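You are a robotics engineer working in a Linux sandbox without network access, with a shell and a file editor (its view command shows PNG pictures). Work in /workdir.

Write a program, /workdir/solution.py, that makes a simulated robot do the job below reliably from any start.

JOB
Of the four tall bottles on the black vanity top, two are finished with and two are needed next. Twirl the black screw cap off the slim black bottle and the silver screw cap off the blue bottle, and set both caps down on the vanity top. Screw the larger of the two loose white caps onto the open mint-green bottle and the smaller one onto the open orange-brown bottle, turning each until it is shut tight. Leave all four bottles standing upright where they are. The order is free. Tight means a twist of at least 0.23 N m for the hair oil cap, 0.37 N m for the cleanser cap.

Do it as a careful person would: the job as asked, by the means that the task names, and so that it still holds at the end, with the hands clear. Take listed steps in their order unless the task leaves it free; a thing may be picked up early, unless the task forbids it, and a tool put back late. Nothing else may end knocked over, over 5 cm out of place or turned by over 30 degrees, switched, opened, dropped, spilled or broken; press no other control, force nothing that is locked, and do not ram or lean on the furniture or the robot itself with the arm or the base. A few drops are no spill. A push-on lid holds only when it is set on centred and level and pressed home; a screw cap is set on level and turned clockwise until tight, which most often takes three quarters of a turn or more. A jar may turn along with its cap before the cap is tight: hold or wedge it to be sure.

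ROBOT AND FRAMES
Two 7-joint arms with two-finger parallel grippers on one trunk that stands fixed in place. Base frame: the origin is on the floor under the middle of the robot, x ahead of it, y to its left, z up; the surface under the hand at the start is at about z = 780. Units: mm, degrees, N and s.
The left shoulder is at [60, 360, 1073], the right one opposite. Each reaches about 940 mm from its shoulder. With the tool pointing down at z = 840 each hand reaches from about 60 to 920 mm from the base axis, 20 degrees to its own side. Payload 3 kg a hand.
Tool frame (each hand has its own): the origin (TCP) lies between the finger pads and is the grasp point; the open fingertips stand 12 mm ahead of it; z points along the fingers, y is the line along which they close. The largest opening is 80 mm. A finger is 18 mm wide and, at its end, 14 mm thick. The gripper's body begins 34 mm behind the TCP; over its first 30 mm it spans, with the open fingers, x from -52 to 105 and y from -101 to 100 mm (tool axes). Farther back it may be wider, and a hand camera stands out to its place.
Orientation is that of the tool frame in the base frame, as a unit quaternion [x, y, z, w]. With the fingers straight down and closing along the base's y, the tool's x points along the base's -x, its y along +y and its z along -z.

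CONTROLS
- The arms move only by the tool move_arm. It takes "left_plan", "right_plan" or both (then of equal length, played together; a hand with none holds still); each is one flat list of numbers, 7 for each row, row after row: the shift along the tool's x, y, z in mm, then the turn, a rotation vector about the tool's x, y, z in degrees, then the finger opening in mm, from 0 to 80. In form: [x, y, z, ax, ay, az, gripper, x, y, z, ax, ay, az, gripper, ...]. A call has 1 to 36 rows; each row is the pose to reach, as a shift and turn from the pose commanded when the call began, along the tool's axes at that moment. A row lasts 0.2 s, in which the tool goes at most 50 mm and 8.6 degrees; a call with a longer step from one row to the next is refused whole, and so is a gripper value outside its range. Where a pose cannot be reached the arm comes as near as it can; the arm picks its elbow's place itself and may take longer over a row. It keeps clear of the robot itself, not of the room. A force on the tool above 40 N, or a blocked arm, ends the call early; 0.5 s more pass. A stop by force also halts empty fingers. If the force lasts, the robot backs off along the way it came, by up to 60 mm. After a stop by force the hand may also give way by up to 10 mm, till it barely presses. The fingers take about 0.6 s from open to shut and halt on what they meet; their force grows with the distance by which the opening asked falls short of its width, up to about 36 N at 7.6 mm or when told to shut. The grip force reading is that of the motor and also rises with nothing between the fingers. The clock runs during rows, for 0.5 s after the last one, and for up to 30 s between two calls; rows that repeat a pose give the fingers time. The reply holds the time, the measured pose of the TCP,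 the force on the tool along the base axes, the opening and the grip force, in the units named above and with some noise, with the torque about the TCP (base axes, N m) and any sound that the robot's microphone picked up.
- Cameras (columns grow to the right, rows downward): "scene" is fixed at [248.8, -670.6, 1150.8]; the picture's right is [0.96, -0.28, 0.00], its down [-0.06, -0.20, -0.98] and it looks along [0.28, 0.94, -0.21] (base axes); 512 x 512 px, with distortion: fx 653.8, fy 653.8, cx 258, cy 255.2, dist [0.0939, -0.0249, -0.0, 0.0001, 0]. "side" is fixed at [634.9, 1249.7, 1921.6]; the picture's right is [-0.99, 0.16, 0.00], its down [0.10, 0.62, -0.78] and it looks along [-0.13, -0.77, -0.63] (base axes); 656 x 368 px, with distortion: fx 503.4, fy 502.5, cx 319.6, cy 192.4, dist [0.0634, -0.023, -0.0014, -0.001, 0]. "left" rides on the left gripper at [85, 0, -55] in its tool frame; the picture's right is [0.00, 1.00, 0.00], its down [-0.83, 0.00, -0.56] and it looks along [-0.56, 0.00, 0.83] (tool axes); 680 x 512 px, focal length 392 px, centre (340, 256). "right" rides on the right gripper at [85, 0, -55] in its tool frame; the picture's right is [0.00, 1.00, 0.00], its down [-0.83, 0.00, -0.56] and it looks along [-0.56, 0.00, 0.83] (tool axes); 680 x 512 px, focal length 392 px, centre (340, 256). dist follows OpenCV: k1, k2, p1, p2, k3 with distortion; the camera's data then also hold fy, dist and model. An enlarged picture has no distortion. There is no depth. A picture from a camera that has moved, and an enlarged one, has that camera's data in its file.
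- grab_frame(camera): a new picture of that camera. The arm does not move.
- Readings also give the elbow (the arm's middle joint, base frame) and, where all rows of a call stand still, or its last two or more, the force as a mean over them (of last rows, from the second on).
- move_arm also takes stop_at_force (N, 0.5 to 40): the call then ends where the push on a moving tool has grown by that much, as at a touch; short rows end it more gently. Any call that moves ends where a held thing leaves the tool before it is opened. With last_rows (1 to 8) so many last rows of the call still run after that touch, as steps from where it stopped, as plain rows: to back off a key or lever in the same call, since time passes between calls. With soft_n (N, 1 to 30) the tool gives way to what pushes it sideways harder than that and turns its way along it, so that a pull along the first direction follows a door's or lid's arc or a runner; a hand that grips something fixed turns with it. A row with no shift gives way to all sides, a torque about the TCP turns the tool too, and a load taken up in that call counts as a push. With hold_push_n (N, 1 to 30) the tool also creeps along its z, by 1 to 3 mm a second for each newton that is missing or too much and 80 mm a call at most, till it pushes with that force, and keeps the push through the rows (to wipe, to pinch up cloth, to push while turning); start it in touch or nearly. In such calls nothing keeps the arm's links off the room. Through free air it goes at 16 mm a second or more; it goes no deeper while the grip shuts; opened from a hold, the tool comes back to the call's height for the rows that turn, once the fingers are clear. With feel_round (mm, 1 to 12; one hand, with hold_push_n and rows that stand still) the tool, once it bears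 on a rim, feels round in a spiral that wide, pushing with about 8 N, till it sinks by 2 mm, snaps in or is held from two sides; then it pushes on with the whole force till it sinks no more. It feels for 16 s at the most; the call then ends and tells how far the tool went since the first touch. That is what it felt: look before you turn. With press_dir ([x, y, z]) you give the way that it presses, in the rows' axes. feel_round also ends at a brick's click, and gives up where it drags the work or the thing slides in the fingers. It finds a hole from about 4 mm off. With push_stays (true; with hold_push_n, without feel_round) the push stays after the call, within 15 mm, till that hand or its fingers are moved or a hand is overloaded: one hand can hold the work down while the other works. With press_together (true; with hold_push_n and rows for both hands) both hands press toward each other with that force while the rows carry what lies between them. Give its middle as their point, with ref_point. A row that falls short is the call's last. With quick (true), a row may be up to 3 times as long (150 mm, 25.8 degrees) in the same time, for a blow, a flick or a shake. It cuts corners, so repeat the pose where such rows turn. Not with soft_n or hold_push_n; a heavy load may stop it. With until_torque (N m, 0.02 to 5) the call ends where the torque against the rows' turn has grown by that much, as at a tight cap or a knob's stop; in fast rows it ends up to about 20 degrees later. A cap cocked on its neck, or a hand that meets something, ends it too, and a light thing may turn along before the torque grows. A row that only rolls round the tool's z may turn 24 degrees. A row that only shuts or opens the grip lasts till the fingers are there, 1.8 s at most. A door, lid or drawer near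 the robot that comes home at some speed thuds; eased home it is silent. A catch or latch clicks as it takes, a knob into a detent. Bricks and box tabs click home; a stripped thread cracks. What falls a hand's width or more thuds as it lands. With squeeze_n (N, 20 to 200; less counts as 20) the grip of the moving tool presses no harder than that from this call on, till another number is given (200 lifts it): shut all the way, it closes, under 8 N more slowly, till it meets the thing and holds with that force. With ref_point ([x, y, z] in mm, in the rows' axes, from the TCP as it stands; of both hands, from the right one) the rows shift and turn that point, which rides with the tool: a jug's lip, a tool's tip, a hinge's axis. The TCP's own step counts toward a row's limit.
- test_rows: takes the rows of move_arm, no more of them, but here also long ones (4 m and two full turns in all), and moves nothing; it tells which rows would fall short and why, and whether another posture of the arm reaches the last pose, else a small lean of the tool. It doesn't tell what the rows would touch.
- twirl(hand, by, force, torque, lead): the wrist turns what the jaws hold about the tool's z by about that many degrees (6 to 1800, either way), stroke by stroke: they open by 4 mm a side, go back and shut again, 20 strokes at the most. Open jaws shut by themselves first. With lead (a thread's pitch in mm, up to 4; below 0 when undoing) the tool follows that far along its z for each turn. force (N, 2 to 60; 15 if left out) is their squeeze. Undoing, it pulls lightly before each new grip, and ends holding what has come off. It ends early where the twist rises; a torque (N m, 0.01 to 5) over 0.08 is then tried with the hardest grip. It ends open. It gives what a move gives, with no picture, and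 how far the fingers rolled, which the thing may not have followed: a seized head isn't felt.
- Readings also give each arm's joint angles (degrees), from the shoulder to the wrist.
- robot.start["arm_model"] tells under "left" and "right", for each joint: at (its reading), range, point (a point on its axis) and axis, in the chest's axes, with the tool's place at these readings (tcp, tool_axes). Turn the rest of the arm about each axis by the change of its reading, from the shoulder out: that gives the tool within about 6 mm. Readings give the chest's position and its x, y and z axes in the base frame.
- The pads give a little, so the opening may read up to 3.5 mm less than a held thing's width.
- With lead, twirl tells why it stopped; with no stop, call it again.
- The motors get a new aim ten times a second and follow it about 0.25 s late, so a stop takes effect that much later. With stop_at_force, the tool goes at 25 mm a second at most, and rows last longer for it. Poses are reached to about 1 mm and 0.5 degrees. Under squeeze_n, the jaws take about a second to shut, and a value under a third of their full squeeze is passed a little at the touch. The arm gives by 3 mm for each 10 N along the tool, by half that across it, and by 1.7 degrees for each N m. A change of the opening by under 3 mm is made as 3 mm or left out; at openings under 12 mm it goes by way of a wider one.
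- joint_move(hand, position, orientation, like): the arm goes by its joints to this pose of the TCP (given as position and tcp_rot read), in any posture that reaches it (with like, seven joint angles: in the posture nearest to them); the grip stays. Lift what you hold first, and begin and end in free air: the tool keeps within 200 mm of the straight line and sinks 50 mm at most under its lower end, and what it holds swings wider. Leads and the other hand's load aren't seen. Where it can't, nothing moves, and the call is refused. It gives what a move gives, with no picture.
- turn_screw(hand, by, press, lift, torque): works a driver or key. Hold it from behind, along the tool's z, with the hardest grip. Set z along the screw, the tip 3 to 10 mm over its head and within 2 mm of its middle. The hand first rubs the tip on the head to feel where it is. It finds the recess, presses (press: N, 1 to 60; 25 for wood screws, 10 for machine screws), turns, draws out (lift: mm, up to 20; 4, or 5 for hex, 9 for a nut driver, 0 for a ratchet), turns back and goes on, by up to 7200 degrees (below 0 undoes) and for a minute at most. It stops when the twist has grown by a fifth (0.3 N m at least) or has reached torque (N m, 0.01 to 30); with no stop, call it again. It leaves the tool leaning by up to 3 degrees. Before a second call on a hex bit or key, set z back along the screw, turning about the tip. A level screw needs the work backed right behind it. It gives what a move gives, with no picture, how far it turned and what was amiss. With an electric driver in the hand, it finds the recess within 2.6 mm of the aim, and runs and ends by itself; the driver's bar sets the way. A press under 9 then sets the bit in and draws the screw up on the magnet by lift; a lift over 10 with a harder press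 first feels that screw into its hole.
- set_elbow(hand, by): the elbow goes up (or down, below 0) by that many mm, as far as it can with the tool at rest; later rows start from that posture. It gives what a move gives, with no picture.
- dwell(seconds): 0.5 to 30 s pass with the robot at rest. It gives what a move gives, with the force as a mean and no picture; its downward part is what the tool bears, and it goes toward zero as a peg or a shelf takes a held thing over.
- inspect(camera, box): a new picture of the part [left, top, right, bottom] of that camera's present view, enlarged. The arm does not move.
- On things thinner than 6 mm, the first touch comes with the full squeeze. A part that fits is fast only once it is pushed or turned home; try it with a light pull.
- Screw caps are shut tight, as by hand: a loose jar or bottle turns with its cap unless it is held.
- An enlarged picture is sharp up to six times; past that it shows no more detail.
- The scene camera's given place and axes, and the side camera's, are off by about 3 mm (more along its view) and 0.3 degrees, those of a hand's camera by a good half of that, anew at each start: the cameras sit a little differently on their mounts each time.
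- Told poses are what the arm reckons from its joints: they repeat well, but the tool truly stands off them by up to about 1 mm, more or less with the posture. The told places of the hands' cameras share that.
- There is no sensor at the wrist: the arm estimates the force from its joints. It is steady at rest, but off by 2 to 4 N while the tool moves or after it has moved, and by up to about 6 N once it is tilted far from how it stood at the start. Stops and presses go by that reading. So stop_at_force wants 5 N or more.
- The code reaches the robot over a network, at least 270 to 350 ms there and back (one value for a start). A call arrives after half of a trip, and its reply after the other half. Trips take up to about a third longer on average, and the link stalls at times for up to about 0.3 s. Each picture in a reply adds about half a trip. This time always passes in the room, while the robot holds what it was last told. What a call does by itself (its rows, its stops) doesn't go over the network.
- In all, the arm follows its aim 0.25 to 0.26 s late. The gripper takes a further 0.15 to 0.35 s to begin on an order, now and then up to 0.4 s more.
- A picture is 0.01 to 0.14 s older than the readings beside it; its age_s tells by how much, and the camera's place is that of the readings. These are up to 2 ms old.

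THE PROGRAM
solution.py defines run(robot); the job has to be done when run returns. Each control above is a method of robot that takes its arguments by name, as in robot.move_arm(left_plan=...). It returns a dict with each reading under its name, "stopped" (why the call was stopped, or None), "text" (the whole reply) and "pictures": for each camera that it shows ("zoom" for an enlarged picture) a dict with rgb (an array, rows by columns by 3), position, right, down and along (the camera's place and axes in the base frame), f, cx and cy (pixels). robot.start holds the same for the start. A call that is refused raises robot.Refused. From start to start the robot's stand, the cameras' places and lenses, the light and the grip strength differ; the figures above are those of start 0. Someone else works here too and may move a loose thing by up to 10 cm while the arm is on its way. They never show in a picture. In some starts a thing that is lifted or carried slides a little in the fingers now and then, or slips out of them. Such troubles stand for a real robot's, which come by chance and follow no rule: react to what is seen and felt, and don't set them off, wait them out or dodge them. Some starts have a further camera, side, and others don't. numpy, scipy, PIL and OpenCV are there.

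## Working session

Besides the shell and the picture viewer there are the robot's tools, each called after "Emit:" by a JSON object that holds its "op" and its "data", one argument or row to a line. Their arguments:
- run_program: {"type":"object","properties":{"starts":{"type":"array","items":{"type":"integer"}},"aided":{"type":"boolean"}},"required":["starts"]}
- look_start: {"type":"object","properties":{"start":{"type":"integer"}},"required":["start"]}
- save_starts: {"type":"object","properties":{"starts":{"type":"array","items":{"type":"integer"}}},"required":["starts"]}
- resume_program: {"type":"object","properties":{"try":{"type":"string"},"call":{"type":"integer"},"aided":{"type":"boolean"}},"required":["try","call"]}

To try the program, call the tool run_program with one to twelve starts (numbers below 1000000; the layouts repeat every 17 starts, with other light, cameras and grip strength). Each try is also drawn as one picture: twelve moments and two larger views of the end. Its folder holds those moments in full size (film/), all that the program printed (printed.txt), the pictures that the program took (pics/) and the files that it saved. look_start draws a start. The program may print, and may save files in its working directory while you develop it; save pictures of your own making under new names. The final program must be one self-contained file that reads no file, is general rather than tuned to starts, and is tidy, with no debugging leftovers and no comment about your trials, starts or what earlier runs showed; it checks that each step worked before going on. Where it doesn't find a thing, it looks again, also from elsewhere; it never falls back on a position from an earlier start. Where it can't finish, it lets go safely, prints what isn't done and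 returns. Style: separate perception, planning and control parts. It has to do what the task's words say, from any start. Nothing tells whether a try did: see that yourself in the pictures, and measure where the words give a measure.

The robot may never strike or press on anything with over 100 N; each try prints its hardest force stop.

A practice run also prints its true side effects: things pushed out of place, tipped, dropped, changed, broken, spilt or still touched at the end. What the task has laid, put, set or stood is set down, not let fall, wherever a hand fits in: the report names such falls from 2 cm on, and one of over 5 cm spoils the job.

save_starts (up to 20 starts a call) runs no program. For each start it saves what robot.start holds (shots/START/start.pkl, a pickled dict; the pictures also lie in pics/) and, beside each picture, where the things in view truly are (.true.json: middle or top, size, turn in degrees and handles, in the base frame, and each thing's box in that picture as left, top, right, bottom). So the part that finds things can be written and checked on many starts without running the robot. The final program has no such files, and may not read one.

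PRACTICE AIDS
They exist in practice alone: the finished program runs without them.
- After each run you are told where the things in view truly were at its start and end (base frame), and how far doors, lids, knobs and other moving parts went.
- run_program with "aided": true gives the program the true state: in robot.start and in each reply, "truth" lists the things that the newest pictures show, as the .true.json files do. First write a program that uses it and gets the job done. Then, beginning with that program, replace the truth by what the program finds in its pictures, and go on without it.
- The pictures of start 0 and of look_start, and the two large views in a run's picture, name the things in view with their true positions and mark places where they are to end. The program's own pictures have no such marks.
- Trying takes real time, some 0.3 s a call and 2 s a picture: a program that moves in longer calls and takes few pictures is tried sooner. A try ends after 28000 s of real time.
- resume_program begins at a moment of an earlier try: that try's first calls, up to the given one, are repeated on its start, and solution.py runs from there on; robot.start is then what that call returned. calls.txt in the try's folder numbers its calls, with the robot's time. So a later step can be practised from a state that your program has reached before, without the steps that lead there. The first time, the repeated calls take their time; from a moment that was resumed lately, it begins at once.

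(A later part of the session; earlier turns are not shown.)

View /workdir/v/a.png

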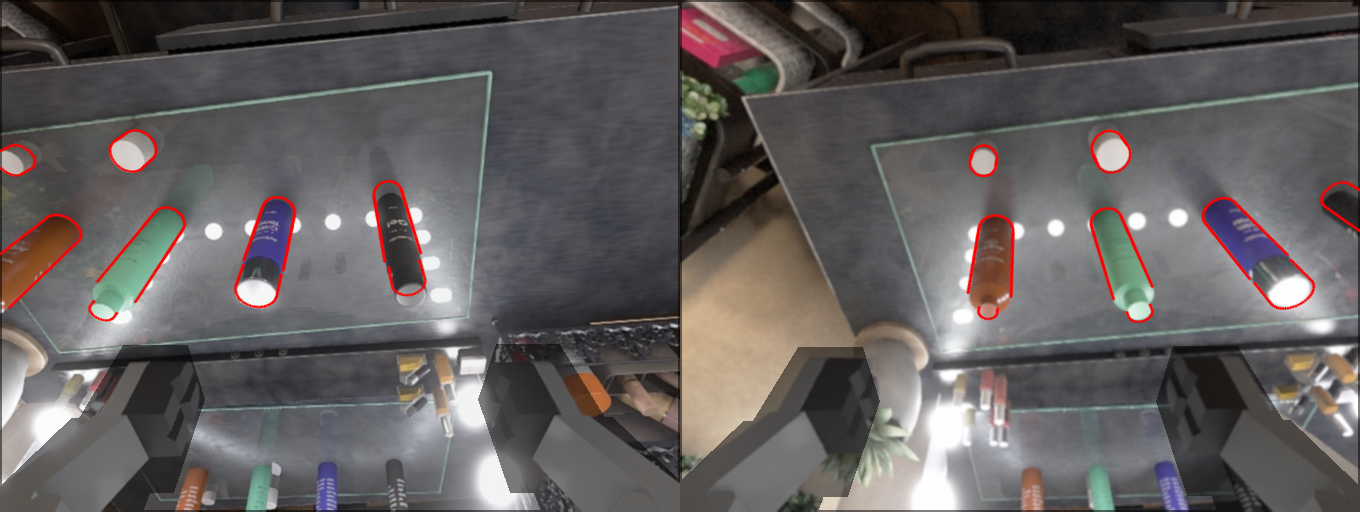

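```bash
cd /workdir; ls; ls dev runs; cat dev/p0_head.py; cat dev/p1_perc.py
```

```text
dev
kin.py
mont.py
pics
runs
shots
solution.py
start0
tab.py
v
dev:
base.py
data.py
e1.py
e2.py
e3.py
e4.py
e5.py
p0_head.py
p1_perc.py
prof.py
t1.py

runs:
002_start0
003_start0
004_start0
005_start0
006_start1
006_start2
006_start3
006_start4
"""Uncap two bottles on a vanity top and screw the loose white caps onto two others.

One hand holds a bottle from the front while the other works on its cap from above.
The parts are: things, perception, planning, control, and the job itself.
Units are mm, degrees, N and N m; places are in the robot's base frame.
"""
from dataclasses import dataclass

import cv2
import numpy as np
from scipy.spatial.transform import Rotation

UP = np.array([0.0, 0.0, 1.0])
HANDS = ("left", "right")


# ------------------------------------------------------------------ things

TOP_Z = 785.0  # the glass plate that covers the vanity top


@dataclass(frozen=True)
class Cap:
    name: str
    colour: str
    radius: float
    height: float


@dataclass(frozen=True)
class Bottle:
    """Heights are above the foot; cap_rim is that of the cap's lower rim when it is shut."""
    name: str
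    colour: str
    radius: float
    shoulder: float
    neck_radius: float
    neck_foot: float
    height: float
    cap: Cap
    cap_rim: float
    twist: float = 0.0  # the least twist that counts as tight


BLACK = Bottle("black bottle", "black", 15.5, 131, 7.8, 134, 152, Cap("black cap", "black", 12.9, 25), 135)
BLUE = Bottle("blue bottle", "blue", 18.5, 112, 10.5, 114, 132, Cap("silver cap", "silver", 17.5, 30), 114)
GREEN = Bottle("green bottle", "green", 17.6, 135, 10.0, 138, 156, Cap("large white cap", "white", 16.5, 28), 138, 0.37)
ORANGE = Bottle("orange bottle", "orange", 20.0, 124, 8.2, 130, 142, Cap("small white cap", "white", 13.3, 16.4), 131, 0.23)
TO_CLOSE = (GREEN, ORANGE)
TO_OPEN = (BLACK, BLUE)
BOTTLES = TO_OPEN + TO_CLOSE


def unit(v):
    return v / np.maximum(np.linalg.norm(v, axis=-1, keepdims=True), 1e-9)


def at_height(place, z):
    return np.array([place[0], place[1], z], float)


def heading(yaw):
    """The level unit vector (or vectors) at this angle from the base's x."""
    yaw = np.radians(yaw)
    return np.stack([np.cos(yaw), np.sin(yaw), np.zeros_like(yaw)], -1)


def gap(a, b):
    """The level distance between two places."""
    return float(np.hypot(a[0] - b[0], a[1] - b[1]))


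# -------------------------------------------------------------- perception

@dataclass(frozen=True)
class Part:
    """A cylinder of a thing, from low to high along the thing's axis, and which end rims show."""
    colour: str
    radius: float
    low: float
    high: float
    low_rim: bool = True
    high_rim: bool = True


def cap_shape(cap):
    """A cap about its middle."""
    return [Part(cap.colour, cap.radius, -cap.height / 2, cap.height / 2)]


def head_shape(bottle, capped):
    """The cap on a bottle, or its bare neck, about the bottle's foot."""
    if capped:
        cap = bottle.cap
        return [Part(cap.colour, cap.radius, bottle.cap_rim, bottle.cap_rim + cap.height, low_rim=False)]
    return [Part(bottle.colour, bottle.neck_radius, bottle.height - 6, bottle.height, low_rim=False)]


def bottle_shape(bottle, capped):
    """A bottle about its foot."""
    return [Part(bottle.colour, bottle.radius, 1, bottle.shoulder - 3, high_rim=False)] + head_shape(bottle, capped)


class View:
    """A hand camera's picture, with what the hand's own fingers hide left out."""

    def __init__(self, picture, tcp, axes, opening):
        self.rgb = cv2.GaussianBlur(np.asarray(picture["rgb"], np.float32), (0, 0), 0.8)
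        self.eye = np.asarray(picture["position"], float)
        self.frame = np.array([picture["right"], picture["down"], picture["along"]], float)
        self.focus = float(picture["f"])
        self.middle = np.array([picture["cx"], picture["cy"]]) - 0.5
        self.tcp, self.axes = tcp, axes
        self.maps = {}
        self.open = np.zeros(self.rgb.shape[:2], np.uint8)
        self.open[2:-2, 2:-2] = 1
        inner = opening / 2
        for side in (-1, 1):
            self.hide([(x, side * (inner + y), z) for x in (-11, 11) for y in (-1, 15) for z in (-12, 13)])
            self.hide([(x, side * (inner + y), z) for x in (-12, 12)
                       for y, z in ((5, -8), (16, -8), (5, -45), (30, -45))])

    def hide(self, corners):
        """Leave out the convex body with these corners (tool axes)."""
        pixels = self.project(self.tcp + np.array(corners, float) @ self.axes.T)
        cv2.fillConvexPoly(self.open, cv2.convexHull(np.round(pixels).astype(np.int32)), 0)

    def project(self, points):
        local = (points - self.eye) @ self.frame.T
        return self.middle + self.focus * local[..., :2] / np.maximum(local[..., 2:], 1.0)

    def likeness(self, colour):
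        """A map that falls by 1 or more across the edge of a thing of this colour."""
        if colour not in self.maps:
            red, green, blue = cv2.split(self.rgb)
            if colour == "green":
                value = np.clip((green - np.maximum(red, blue)) / (green + 20), 0, 0.22) / 0.11
            elif colour == "blue":
                value = np.clip((blue - np.maximum(red, green)) / (blue + 20), 0, 0.5) / 0.22
            elif colour == "orange":
                value = np.clip((red - np.maximum(green, blue)) / (red + 20), 0.1, 0.55) / 0.22
            elif colour == "white":
                value = np.log(self.rgb.min(2) + 15) / 0.45
            elif colour == "black":
                value = -np.log(self.rgb.max(2) + 10) / 0.3
            else:
                value = np.log(self.rgb.mean(2) + 15) / 0.3
            self.maps[colour] = value.astype(np.float32)
        return self.maps[colour]

    @staticmethod
    def read(image, pixels, blend=cv2.INTER_LINEAR):
        flat = pixels.reshape(-1, 2).astype(np.float32)
        padded = np.vstack([flat, np.zeros((-len(flat) % 1024, 2), np.float32)]).reshape(-1, 1024, 2)
        return cv2.remap(image, padded, None, blend).ravel()[:len(flat)].reshape(pixels.shape[:-1])

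    def shows(self, pixels):
        return self.read(self.open, pixels, cv2.INTER_NEAREST) > 0

    def drop(self, colour, inside, outside):
        """How far the likeness falls from inside to outside; polished silver may be lighter or darker."""
        likeness = self.likeness(colour)
        fall = self.read(likeness, inside) - self.read(likeness, outside)
        return np.abs(fall) if colour == "silver" else fall


def outline(view, part, origins, axis, spacing):
    """Pixels on a cylinder's outline and their outward normals, for each origin: two arrays (n, k, 2)."""
    origins = np.atleast_2d(origins)[:, None]
    to_eye = view.eye - origins
    along = (to_eye @ axis)[..., None]
    across = to_eye - along * axis
    front = unit(across)
    side = np.cross(axis, front)
    graze = np.arccos(np.minimum(part.radius / np.maximum(np.linalg.norm(across, axis=-1, keepdims=True), 1e-6), 1))

    def spread(length):
        count = max(2, int(round(length / spacing)))
        return ((np.arange(count) + 0.5) / count)[None, :, None]

    points, tangents = [], []
    for sign in (-1, 1):
        heights = part.low + (part.high - part.low) * spread(part.high - part.low)
        points.append(origins + part.radius * (np.cos(graze) * front + sign * np.sin(graze) * side) + heights * axis)
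        tangents.append(np.broadcast_to(axis, points[-1].shape))
    for shown, height, face_seen in ((part.low_rim, part.low, along < part.low),
                                     (part.high_rim, part.high, along > part.high)):
        if shown:
            share = 2 * spread(np.pi * part.radius) - 1
            angle = np.where(face_seen, np.pi + (np.pi - graze) * share, graze * share)
            points.append(origins + part.radius * (np.cos(angle) * front + np.sin(angle) * side) + height * axis)
            tangents.append(np.cos(angle) * side - np.sin(angle) * front)
    points, tangents = np.concatenate(points, 1), np.concatenate(tangents, 1)
    pixels = view.project(points)
    normals = unit(view.project(points + 0.1 * tangents) - pixels)[..., ::-1] * [1, -1]
    outward = pixels - view.project(origins + (part.low + part.high) / 2 * axis)
    return pixels, normals * np.sign((normals * outward).sum(-1, keepdims=True))


def match(views, shape, origins, axis, slack):
    """For each origin, the share of the shape's outline that the views show as an edge, within slack mm."""
    total, weight = np.zeros(len(origins)), np.zeros(len(origins))
    for view in views:
        drops, seen = [], []
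        for part in shape:
            pixels, normals = outline(view, part, origins, axis, min(10, (part.high - part.low) / 4 + 2))
            depth = (origins + (part.low + part.high) / 2 * axis - view.eye) @ view.frame[2]
            reach = normals * np.maximum(slack * view.focus / np.maximum(depth, 30), 2)[:, None, None]
            drops.append(np.clip(view.drop(part.colour, pixels - reach, pixels + reach), -0.5, 1))
            seen.append(view.shows(pixels - reach) & view.shows(pixels + reach))
        drops, seen = np.concatenate(drops, 1), np.concatenate(seen, 1)
        share = seen.mean(1)
        trust = np.clip((share - 0.3) / 0.5, 0, 1)
        total += trust * (drops * seen).mean(1) / np.maximum(share, 0.01)
        weight += trust
    return total / np.maximum(weight, 0.6)


def edge_offsets(view, part, pixels, normals, reach):
    """Where the nearest clear edge lies along each normal (pixels), and how clear it is (0 to 1)."""
    steps = np.arange(-reach, reach + 0.01, 0.5)
    line = pixels[:, None] + steps[None, :, None] * normals[:, None]
    fall = view.drop(part.colour, line - 1.5 * normals[:, None], line + 1.5 * normals[:, None])
    best = np.argmax(fall * np.exp(-0.5 * (steps / reach) ** 2), 1)
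    near = np.abs(steps - steps[best, None]) <= 1.5
    peak = fall[np.arange(len(fall)), best]
    mass = np.maximum(fall - 0.5 * peak[:, None], 0) * near
    return (mass @ steps) / np.maximum(mass.sum(1), 1e-6), np.clip(peak / 0.5, 0, 1)


def fit(views, shape, pose_of, values, slack):
    """Adjust the values until the shape at pose_of(values) = (origin, axis) lies on the views' edges.

    Returns the values and the share of the visible outline that lies on an edge.
    """
    values = np.array(values, float)
    quality = 0.0
    for width in slack * np.array([1, 1, 0.6, 0.4, 0.25, 0.25]):
        slopes, offsets, weights, hits = [], [], [], []
        origin, axis = pose_of(values)
        for view in views:
            for part in shape:
                scale = view.focus / max((origin + part.high * axis - view.eye) @ view.frame[2], 30)
                spacing = max(0.5, min(2.0, (part.high - part.low) / 25))
                pixels, normals = (a[0] for a in outline(view, part, origin, axis, spacing))
                reach = np.ceil(max(2.5, width * scale))
                seen = view.shows(pixels - 3 * normals) & view.shows(pixels + 3 * normals)
                if seen.sum() < 8:
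                    continue
                offset, clear = edge_offsets(view, part, pixels[seen], normals[seen], reach)
                moved = [outline(view, part, *pose_of(values + 0.1 * step), spacing)[0][0] for step in np.eye(len(values))]
                slopes.append(np.stack([((m - pixels) * normals).sum(1)[seen] / 0.1 for m in moved], 1))
                offsets.append(offset)
                weights.append(clear / (1 + (offset / (0.5 * reach)) ** 2))
                hits.append(clear * (np.abs(offset) < max(1.5, 0.8 * scale)))
        if not slopes:
            return values, 0.0
        slopes, offsets, weights = (np.concatenate(a) for a in (slopes, offsets, weights))
        weighted = slopes.T * weights
        values += np.linalg.solve(weighted @ slopes + 0.05 * np.eye(len(values)), weighted @ offsets)
        quality = float(np.concatenate(hits).mean())
    return values, quality


def grid(middle, half_x, half_y, step):
    xs, ys = np.meshgrid(np.arange(-half_x, half_x + 0.1, step), np.arange(-half_y, half_y + 0.1, step))
    return np.stack([xs.ravel(), ys.ravel(), np.zeros(xs.size)], 1) + middle


def search(views, shape, origins, axis=UP):
    """The best of these origins for the shape, refined on the level: (origin, quality)."""
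    scores = np.concatenate([match(views, shape, chunk, axis, 3.5)
                             for chunk in np.array_split(origins, len(origins) // 4000 + 1)])
    best = origins[np.argmax(scores)]
    close = grid(best, 4, 4, 1.0)
    best = close[np.argmax(match(views, shape, close, axis, 1.5))]
    place, quality = fit(views, shape, lambda v: (at_height(v, best[2]), axis), best[:2], 2.5)
    origin = at_height(place, best[2])
    return origin, min(quality, float(match(views, shape, origin[None], axis, 2.5)[0]))
```

```bash
cd /workdir; cat dev/base.py; cat dev/e5.py; cat dev/data.py; cat dev/t1.py; cat mont.py
```

```text
import numpy as np, cv2, json, time
from scipy.spatial.transform import Rotation as Rot
np.set_printoptions(precision=2,suppress=True,linewidth=200)
class Chain:
    def __init__(s,m,chest_p,chest_ax):
        C=np.array(chest_ax).T; c=np.array(chest_p)
        s.at=np.array(m['at']); s.rng=np.array(m['range'])
        s.pt=np.array(m['point'])@C.T+c; s.ax=np.array(m['axis'])@C.T
        s.ax/=np.linalg.norm(s.ax,axis=1)[:,None]
        s.tcp=C@np.array(m['tcp'])+c; s.R=C@np.array(m['tool_axes']).T
    def fk(s,q):
        R=np.eye(3); t=np.zeros(3); P=[];A=[]
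        for i in range(7):
            p=R@s.pt[i]+t; a=R@s.ax[i]; P.append(p);A.append(a)
            Ri=Rot.from_rotvec(a*np.radians(q[i]-s.at[i])).as_matrix()
            R=Ri@R; t=Ri@(t-p)+p
        return R@s.tcp+t, R@s.R, np.array(P), np.array(A)
    def ik(s,p,R,q0,it=100):
        q=np.array(q0,float)
        for k in range(it):
            pp,RR,P,A=s.fk(q)
            e=np.r_[(p-pp)/300,Rot.from_matrix(R@RR.T).as_rotvec()]
            if np.linalg.norm(e)<1e-4: return q
            J=np.vstack([np.cross(A,pp-P).T/300,A.T])
            dq=J.T@np.linalg.solve(J@J.T+1e-3*np.eye(6),e)
            dq*=min(1,0.3/np.abs(dq).max())
            q=np.clip(q+np.degrees(dq),s.rng[:,0],s.rng[:,1])
        return None
def holdR(yaw,pitch=0):
    y,p=np.radians([yaw,pitch])
    z=np.array([np.cos(y)*np.cos(p),np.sin(y)*np.cos(p),-np.sin(p)])
    x=np.array([np.cos(y)*np.sin(p),np.sin(y)*np.sin(p),np.cos(p)])
    return np.c_[x,np.cross(z,x),z]
def downR(yaw):
    return Rot.from_euler('z',yaw,degrees=True).as_matrix()@np.diag([-1.,1,-1])
class Bot:
    def __init__(s,robot):
        s.r=robot; s.last=robot.start; s.g={h:80. for h in('left','right')}; s.n=0
        if 'arm_model' in robot.start:
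            s.ch={h:Chain(robot.start['arm_model'][h],robot.start['chest position'],robot.start['chest axes']) for h in('left','right')}
    def call(s,name,verbose=False,**k):
        r=getattr(s.r,name)(**k); s.n+=1
        if 'left_position' in r or 'right_position' in r: s.last={**s.last,**r}
        kk={a:b for a,b in k.items() if 'plan' not in a}
        print('#',s.n,name,kk,'stopped:',r.get('stopped'),'pics',list(r.get('pictures',{})),'t',r.get('clock'))
        if verbose: print(r['text'])
        return r
    def show(s,h):
        L=s.last
        print('  ',h,L[h+'_position'],'z',s.pose(h)[1][:,2],'x',s.pose(h)[1][:,0],'F',L[h+'_ft_force'],'T',L[h+'_wrist_torque'],'o',L[h+'_opening'],L[h+'_grasp_force'],'q',np.round(L[h+'_joint angles']))
    def pose(s,h): return np.array(s.last[h+'_position']),Rot.from_quat(s.last[h+'_tcp_rot']).as_matrix()
    def q(s,h): return np.array(s.last[h+'_joint angles'])
    def follow(s,h,poses,g=None,verbose=False,**k):
        if g is not None: s.g[h]=g
        while poses:
            p0,R0=s.pose(h); rows=[]
            while poses and len(rows)<36*7:
                p,R=poses[0]; rv=Rot.from_matrix(R0.T@R).as_rotvec(degrees=True)
                if np.linalg.norm(rv)>130: break
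                rows+=[*(R0.T@(p-p0)),*rv,s.g[h]]; poses=poses[1:]
            r=s.call('move_arm',verbose,**{h+'_plan':[float(v) for v in rows]},**k)
            s.show(h)
            if r['stopped']: break
        return r
    def go(s,h,p,R=None,g=None,step=35,astep=7,hold=0,**k):
        p0,R0=s.pose(h); p=np.array(p,float); R=R0 if R is None else R
        rv=Rot.from_matrix(R@R0.T).as_rotvec()
        n=int(max(1,np.ceil(np.linalg.norm(p-p0)/step),np.ceil(np.degrees(np.linalg.norm(rv))/astep)))
        P=[(p0+(p-p0)*t,Rot.from_rotvec(rv*t).as_matrix()@R0) for t in np.arange(1,n+1)/n]
        return s.follow(h,P+[P[-1]]*hold,g,**k)
    def grip(s,h,g,rows=1,**k):
        s.g[h]=g
        r=s.call('move_arm',**{h+'_plan':[0,0,0,0,0,0,g]*rows},**k); s.show(h); return r
    def jgo(s,h,p,R,like):
        c=s.ch[h]; q0=s.q(h); q1=c.ik(np.array(p,float),R,like); print('q1',q1)
        for n in range(4,80):
            P=[c.fk(q0+(q1-q0)*t)[:2] for t in np.arange(n+1)/n]
            if all(np.linalg.norm(a[0]-b[0])<40 and Rot.from_matrix(a[1].T@b[1]).magnitude()<np.radians(7) for a,b in zip(P,P[1:])): break
        print(np.array([a[0] for a in P[::3]]).round().tolist())
        return s.follow(h,P[1:])
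def truth(r):
    return {t['name']:t for t in r['truth']}
Z=np.array([0,0,1.])
KEYS=['styling gel','toner','cleanser','hair oil']
def run(robot):
    b=Bot(robot); W={}; lab=open('labels.jsonl','w'); rs=np.random.RandomState(int(robot.start['left_position'][0]*10))
    _call=b.call
    def note(r):
        for t in r.get('truth',[]):
            if any(t['name'].startswith(k) for k in KEYS):
                o=W.get(t['name'])
                if o and 'bottle' in t['name'] and np.linalg.norm(np.subtract(o['centre'],t['centre']))>2.5: print('!! MOVED',t['name'],o['centre'],t['centre'],t['tilt'])
                if o and 'cap' in t['name'] and o['centre'][2]<803 and t['centre'][2]<803 and np.linalg.norm(np.subtract(o['centre'],t['centre']))>4: print('!! MOVED',t['name'],o['centre'],t['centre'],t['tilt'])
                W[t['name']]=t
    def see(cam,tag):
        r=robot.grab_frame(camera=cam); b.n+=1; note(r)
        lab.write(json.dumps({'cam':cam,'tag':tag,'truth':[t for t in r['truth'] if any(t['name'].startswith(k) for k in KEYS)],'pose':{h:[b.last[h+'_position'],b.last[h+'_tcp_rot'],b.last[h+'_opening']] for h in('left','right')}})+'\n'); lab.flush()
    def xy(nm): return np.array(W[nm]['centre'])*[1,1,0]
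    def inhand(h,nm,tag):
        see(h,tag+':'+nm); p,R=b.pose(h); print('!! inhand',tag,nm,R.T@(np.array(W[nm]['centre'])-p),'tilt',W[nm]['tilt'],'o',b.last[h+'_opening'],'at',W[nm]['centre'])
    def brief(r): print('!! >>',' | '.join(l for l in r['text'].split('\n') if not l.startswith(('left_','right_','chest','clock','left j','right j'))))
    note(robot.start)
    b.go('left',[470,150,1130],downR(0)); b.go('right',[470,-150,1130],downR(0))
    see('left','survey'); see('right','survey')
    d=xy('styling gel bottle')-xy('hair oil bottle'); d/=np.linalg.norm(d); n=np.array([d[1],-d[0],0]); yaw=np.degrees(np.arctan2(n[1],n[0]))
    RD=downR(yaw); RH=holdR(yaw); LIKE=[50,10,10,140,-118,72,-22]
    def hold(h,nm,z):
        b.go(h,xy(nm)-170*n+(z+130)*Z,RH,g=80); see(h,'far:'+nm)
        b.go(h,xy(nm)-110*n+z*Z,RH,step=25); see(h,'mid:'+nm)
        b.go(h,xy(nm)-45*n+z*Z,RH,step=15); see(h,'near:'+nm)
        b.go(h,xy(nm)+z*Z,RH,step=10); see(h,'at:'+nm)
        b.grip(h,0,rows=8,squeeze_n=200)
    def unhold(h,nm):
        b.grip(h,80); p,R=b.pose(h)
        b.go(h,p-110*n,step=15); see(h,'after:'+nm); b.go(h,p-150*n+130*Z)
    def park(h,y):
        b.go(h,[480,y,1030],RH)
    b.go('right',[520,-300,1130],RD)
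    b.jgo('left',[450,60,1090],RH,LIKE)
    for name,zg,top,tq,zh in [('cleanser',804,941,0.52,860),('hair oil',799,927,0.35,845)]:
        cap=name+' cap'; bot=name+' bottle'
        for attempt in range(3):
            park('left',xy(cap)[1]+235)
            b.go('right',xy(cap)+1020*Z,RD,g=60); see('right','high:'+cap)
            if W[cap]['tilt']>10 or W[cap]['centre'][2]>803 or W[cap]['centre'][2]<780: print('!! cannot',W[cap]); break
            if min(np.linalg.norm(xy(cap)-xy(k+' bottle')) for k in KEYS)<76: print('!! too near',W[cap]); break
            b.go('right',xy(cap)+1000*Z,RD)
            b.go('right',xy(cap)+870*Z,RD); see('right','low:'+cap)
            if min(np.linalg.norm(xy(cap)-xy(k+' bottle')) for k in KEYS)<76: print('!! too near',W[cap]); b.go('right',b.pose('right')[0]*[1,1,0]+1020*Z); break
            b.go('right',xy(cap)+840*Z,RD)
            b.go('right',xy(cap)+zg*Z,RD,step=10,stop_at_force=10); see('right','at:'+cap)
            b.grip('right',0); inhand('right',cap,'gripped')
            r=b.go('right',b.pose('right')[0]*[1,1,0]+1000*Z,RD,step=20)
            if not r['stopped']: r=b.go('right',xy(bot)+1000*Z,RD,step=20)
            if r['stopped']: print('!! lost',r['stopped'],b.pose('right')[0])
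            inhand('right',cap,'lifted')
            if b.last['right_opening']<15:
                b.go('right',[500,b.pose('right')[0][1],1080],RD,g=60); see('right','lost:'+cap); print('!! fell',W[cap]); continue
            hold('left',bot,zh)
            c=b.pose('left')[0]*[1,1,0]; a=rs.uniform(0,6.28); off=rs.uniform(0,3.5)*np.array([np.cos(a),np.sin(a),0])
            b.go('right',c+off+(top+zg-785+6)*Z,RD,step=15); inhand('right',cap,'over'); see('left','over:'+cap)
            r=b.go('right',c+off+(top+zg-785-22)*Z,RD,step=2,stop_at_force=6)
            print('!! seat',name,'off',off,np.linalg.norm(off),'depth',top+zg-785-b.pose('right')[0][2],r['stopped'],b.last['right_ft_force'])
            inhand('right',cap,'seated'); see('left','seated:'+cap)
            if b.last['right_opening']>15:
                r=b.call('twirl',hand='right',by=900,force=20,lead=2.5,torque=tq); brief(r); b.show('right')
            see('left','tight:'+cap); print('!! end',W[cap]['centre'],W[cap]['tilt'],W[bot]['centre'],W[bot]['yaw'],'yaw0',yaw-90)
            b.grip('right',60); b.go('right',b.pose('right')[0]+70*Z,step=15); b.go('right',xy(bot)+1060*Z,RD)
            unhold('left',bot); break
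    b.go('right',[520,-300,1130],RD); b.go('left',[450,60,1090],RH)
    b.jgo('left',[520,300,1130],RD,[6,-15,8,130,2,66,12])
    b.jgo('right',[450,-60,1090],RH,LIKE)
    for name,zc,hc,zh in [('styling gel',935,25,852),('toner',921,30,845)]:
        cap=name+' cap'; bot=name+' bottle'
        b.go('left',xy(bot)+1100*Z,RD,g=55)
        hold('right',bot,zh); c=b.pose('right')[0]*[1,1,0]
        b.go('left',c+990*Z,RD); see('left','high:'+cap)
        b.go('left',c+zc*Z,RD,step=10,stop_at_force=10)
        r=b.call('twirl',hand='left',by=-1080,force=40,lead=-2.5,torque=1.0); brief(r); b.g['left']=0
        r=b.go('left',b.pose('left')[0]+25*Z,step=8); inhand('left',cap,'lifted'); see('right','open:'+bot)
        if not r['stopped']: r=b.go('left',c+1000*Z,RD,step=20)
        unhold('right',bot); park('right',c[1]-240)
        s=c-90*n
        if not r['stopped']: r=b.go('left',s+1000*Z,RD,step=20)
        if not r['stopped']: r=b.go('left',s+(785+hc+5)*Z,RD,step=20)
        if r['stopped']: print('!! lost',r['stopped'],b.pose('left')[0])
        inhand('left',cap,'low')
        if b.last['left_opening']>15: b.go('left',s+797*Z,RD,step=3,stop_at_force=6)
        b.grip('left',60); b.go('left',b.pose('left')[0]*[1,1,0]+1020*Z); b.go('left',s+1050*Z,RD); see('left','put:'+cap); print('!! put',W[cap]['centre'],W[cap]['tilt'])
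    b.go('left',[520,300,1130],RD)
import json,glob,os,cv2,pickle,numpy as np
def loadpic(f):
    p=json.load(open(f[:-4]+'.json')); p['rgb']=cv2.imread(f)[:,:,::-1].copy(); p['file']=f
    for k in('position','right','down','along','dist'):
        if k in p: p[k]=np.array(p[k],float)
    return p
def index(run):
    fs=[f for f in sorted(glob.glob(f'/workdir/runs/{run}/pics/*.png')) if not os.path.basename(f).startswith('000')]
    L=[json.loads(l) for l in open(f'/workdir/runs/{run}/labels.jsonl')]
    assert len(fs)==len(L),(len(fs),len(L))
    for f,l in zip(fs,L):
        assert l['cam'] in f; l['file']=f; l['T']={t['name']:t for t in l['truth']}
    return L
import sys,time
exec(open('p0_head.py').read()+open('p1_perc.py').read())
from data import *
np.set_printoptions(precision=1,suppress=True,linewidth=200)
NM={BLACK:'styling gel',BLUE:'toner',GREEN:'cleanser',ORANGE:'hair oil'}
def view(l):
    p,q,o=l['pose'][l['cam']]; return View(loadpic(l['file']),np.array(p),Rotation.from_quat(q).as_matrix(),o)
def draw(v,items):
    im=np.ascontiguousarray((255*(v.rgb/255)**.7).astype('u1')[:,:,::-1]); im[v.open==0]//=2
    for shape,o,a in items:
        for part in shape:
            for px in outline(v,part,o,a,2)[0][0]: cv2.circle(im,tuple(np.round(px*16).astype(int)),12,(0,0,255),-1,cv2.LINE_AA,4)
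    return im
if __name__=='__main__':
  for run in ['006_start1','006_start2','006_start3','006_start4']:
    L=index(run); vs=[view(l) for l in L[:2]]; T={**L[0]['T'],**L[1]['T']}; t=time.time(); items=[]
    for b in BOTTLES:
        sh=bottle_shape(b,b in TO_OPEN); o,q=search(vs,sh,grid([600,0,TOP_Z],220,440,4)); items.append((sh,o,UP))
        print(run,b.name,(o-T[NM[b]+' bottle']['centre'])[:2],round(q,2))
    for b in TO_CLOSE:
        sh=cap_shape(b.cap); o,q=search(vs,sh,grid([600,0,TOP_Z+b.cap.height/2],220,440,4)); items.append((sh,o,UP))
        print(run,b.cap.name,(o-T[NM[b]+' cap']['centre'])[:2],round(q,2))
    print(time.time()-t)
  cv2.imwrite('../v/a.png',np.hstack([draw(v,items) for v in vs]))
import sys,cv2,numpy as np
def mont(files,out,cols,w):
    ims=[]
    for f in files:
        im=cv2.imread(f)
        if im is None: im=np.zeros((300,400,3),np.uint8)
        im=cv2.resize(im,(w,int(w*im.shape[0]/im.shape[1])),interpolation=cv2.INTER_AREA)
        cv2.putText(im,f[-28:],(3,14),cv2.FONT_HERSHEY_SIMPLEX,0.45,(0,255,255),1)
        ims.append(im)
    h=max(i.shape[0] for i in ims)
    ims=[np.vstack([i,np.zeros((h-i.shape[0],w,3),np.uint8)]) for i in ims]
    while len(ims)%cols: ims.append(np.zeros_like(ims[0]))
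    cv2.imwrite(out,np.vstack([np.hstack(ims[i:i+cols]) for i in range(0,len(ims),cols)]))
if __name__=='__main__':
    mont(sys.argv[4:],sys.argv[1],int(sys.argv[2]),int(sys.argv[3]))
```

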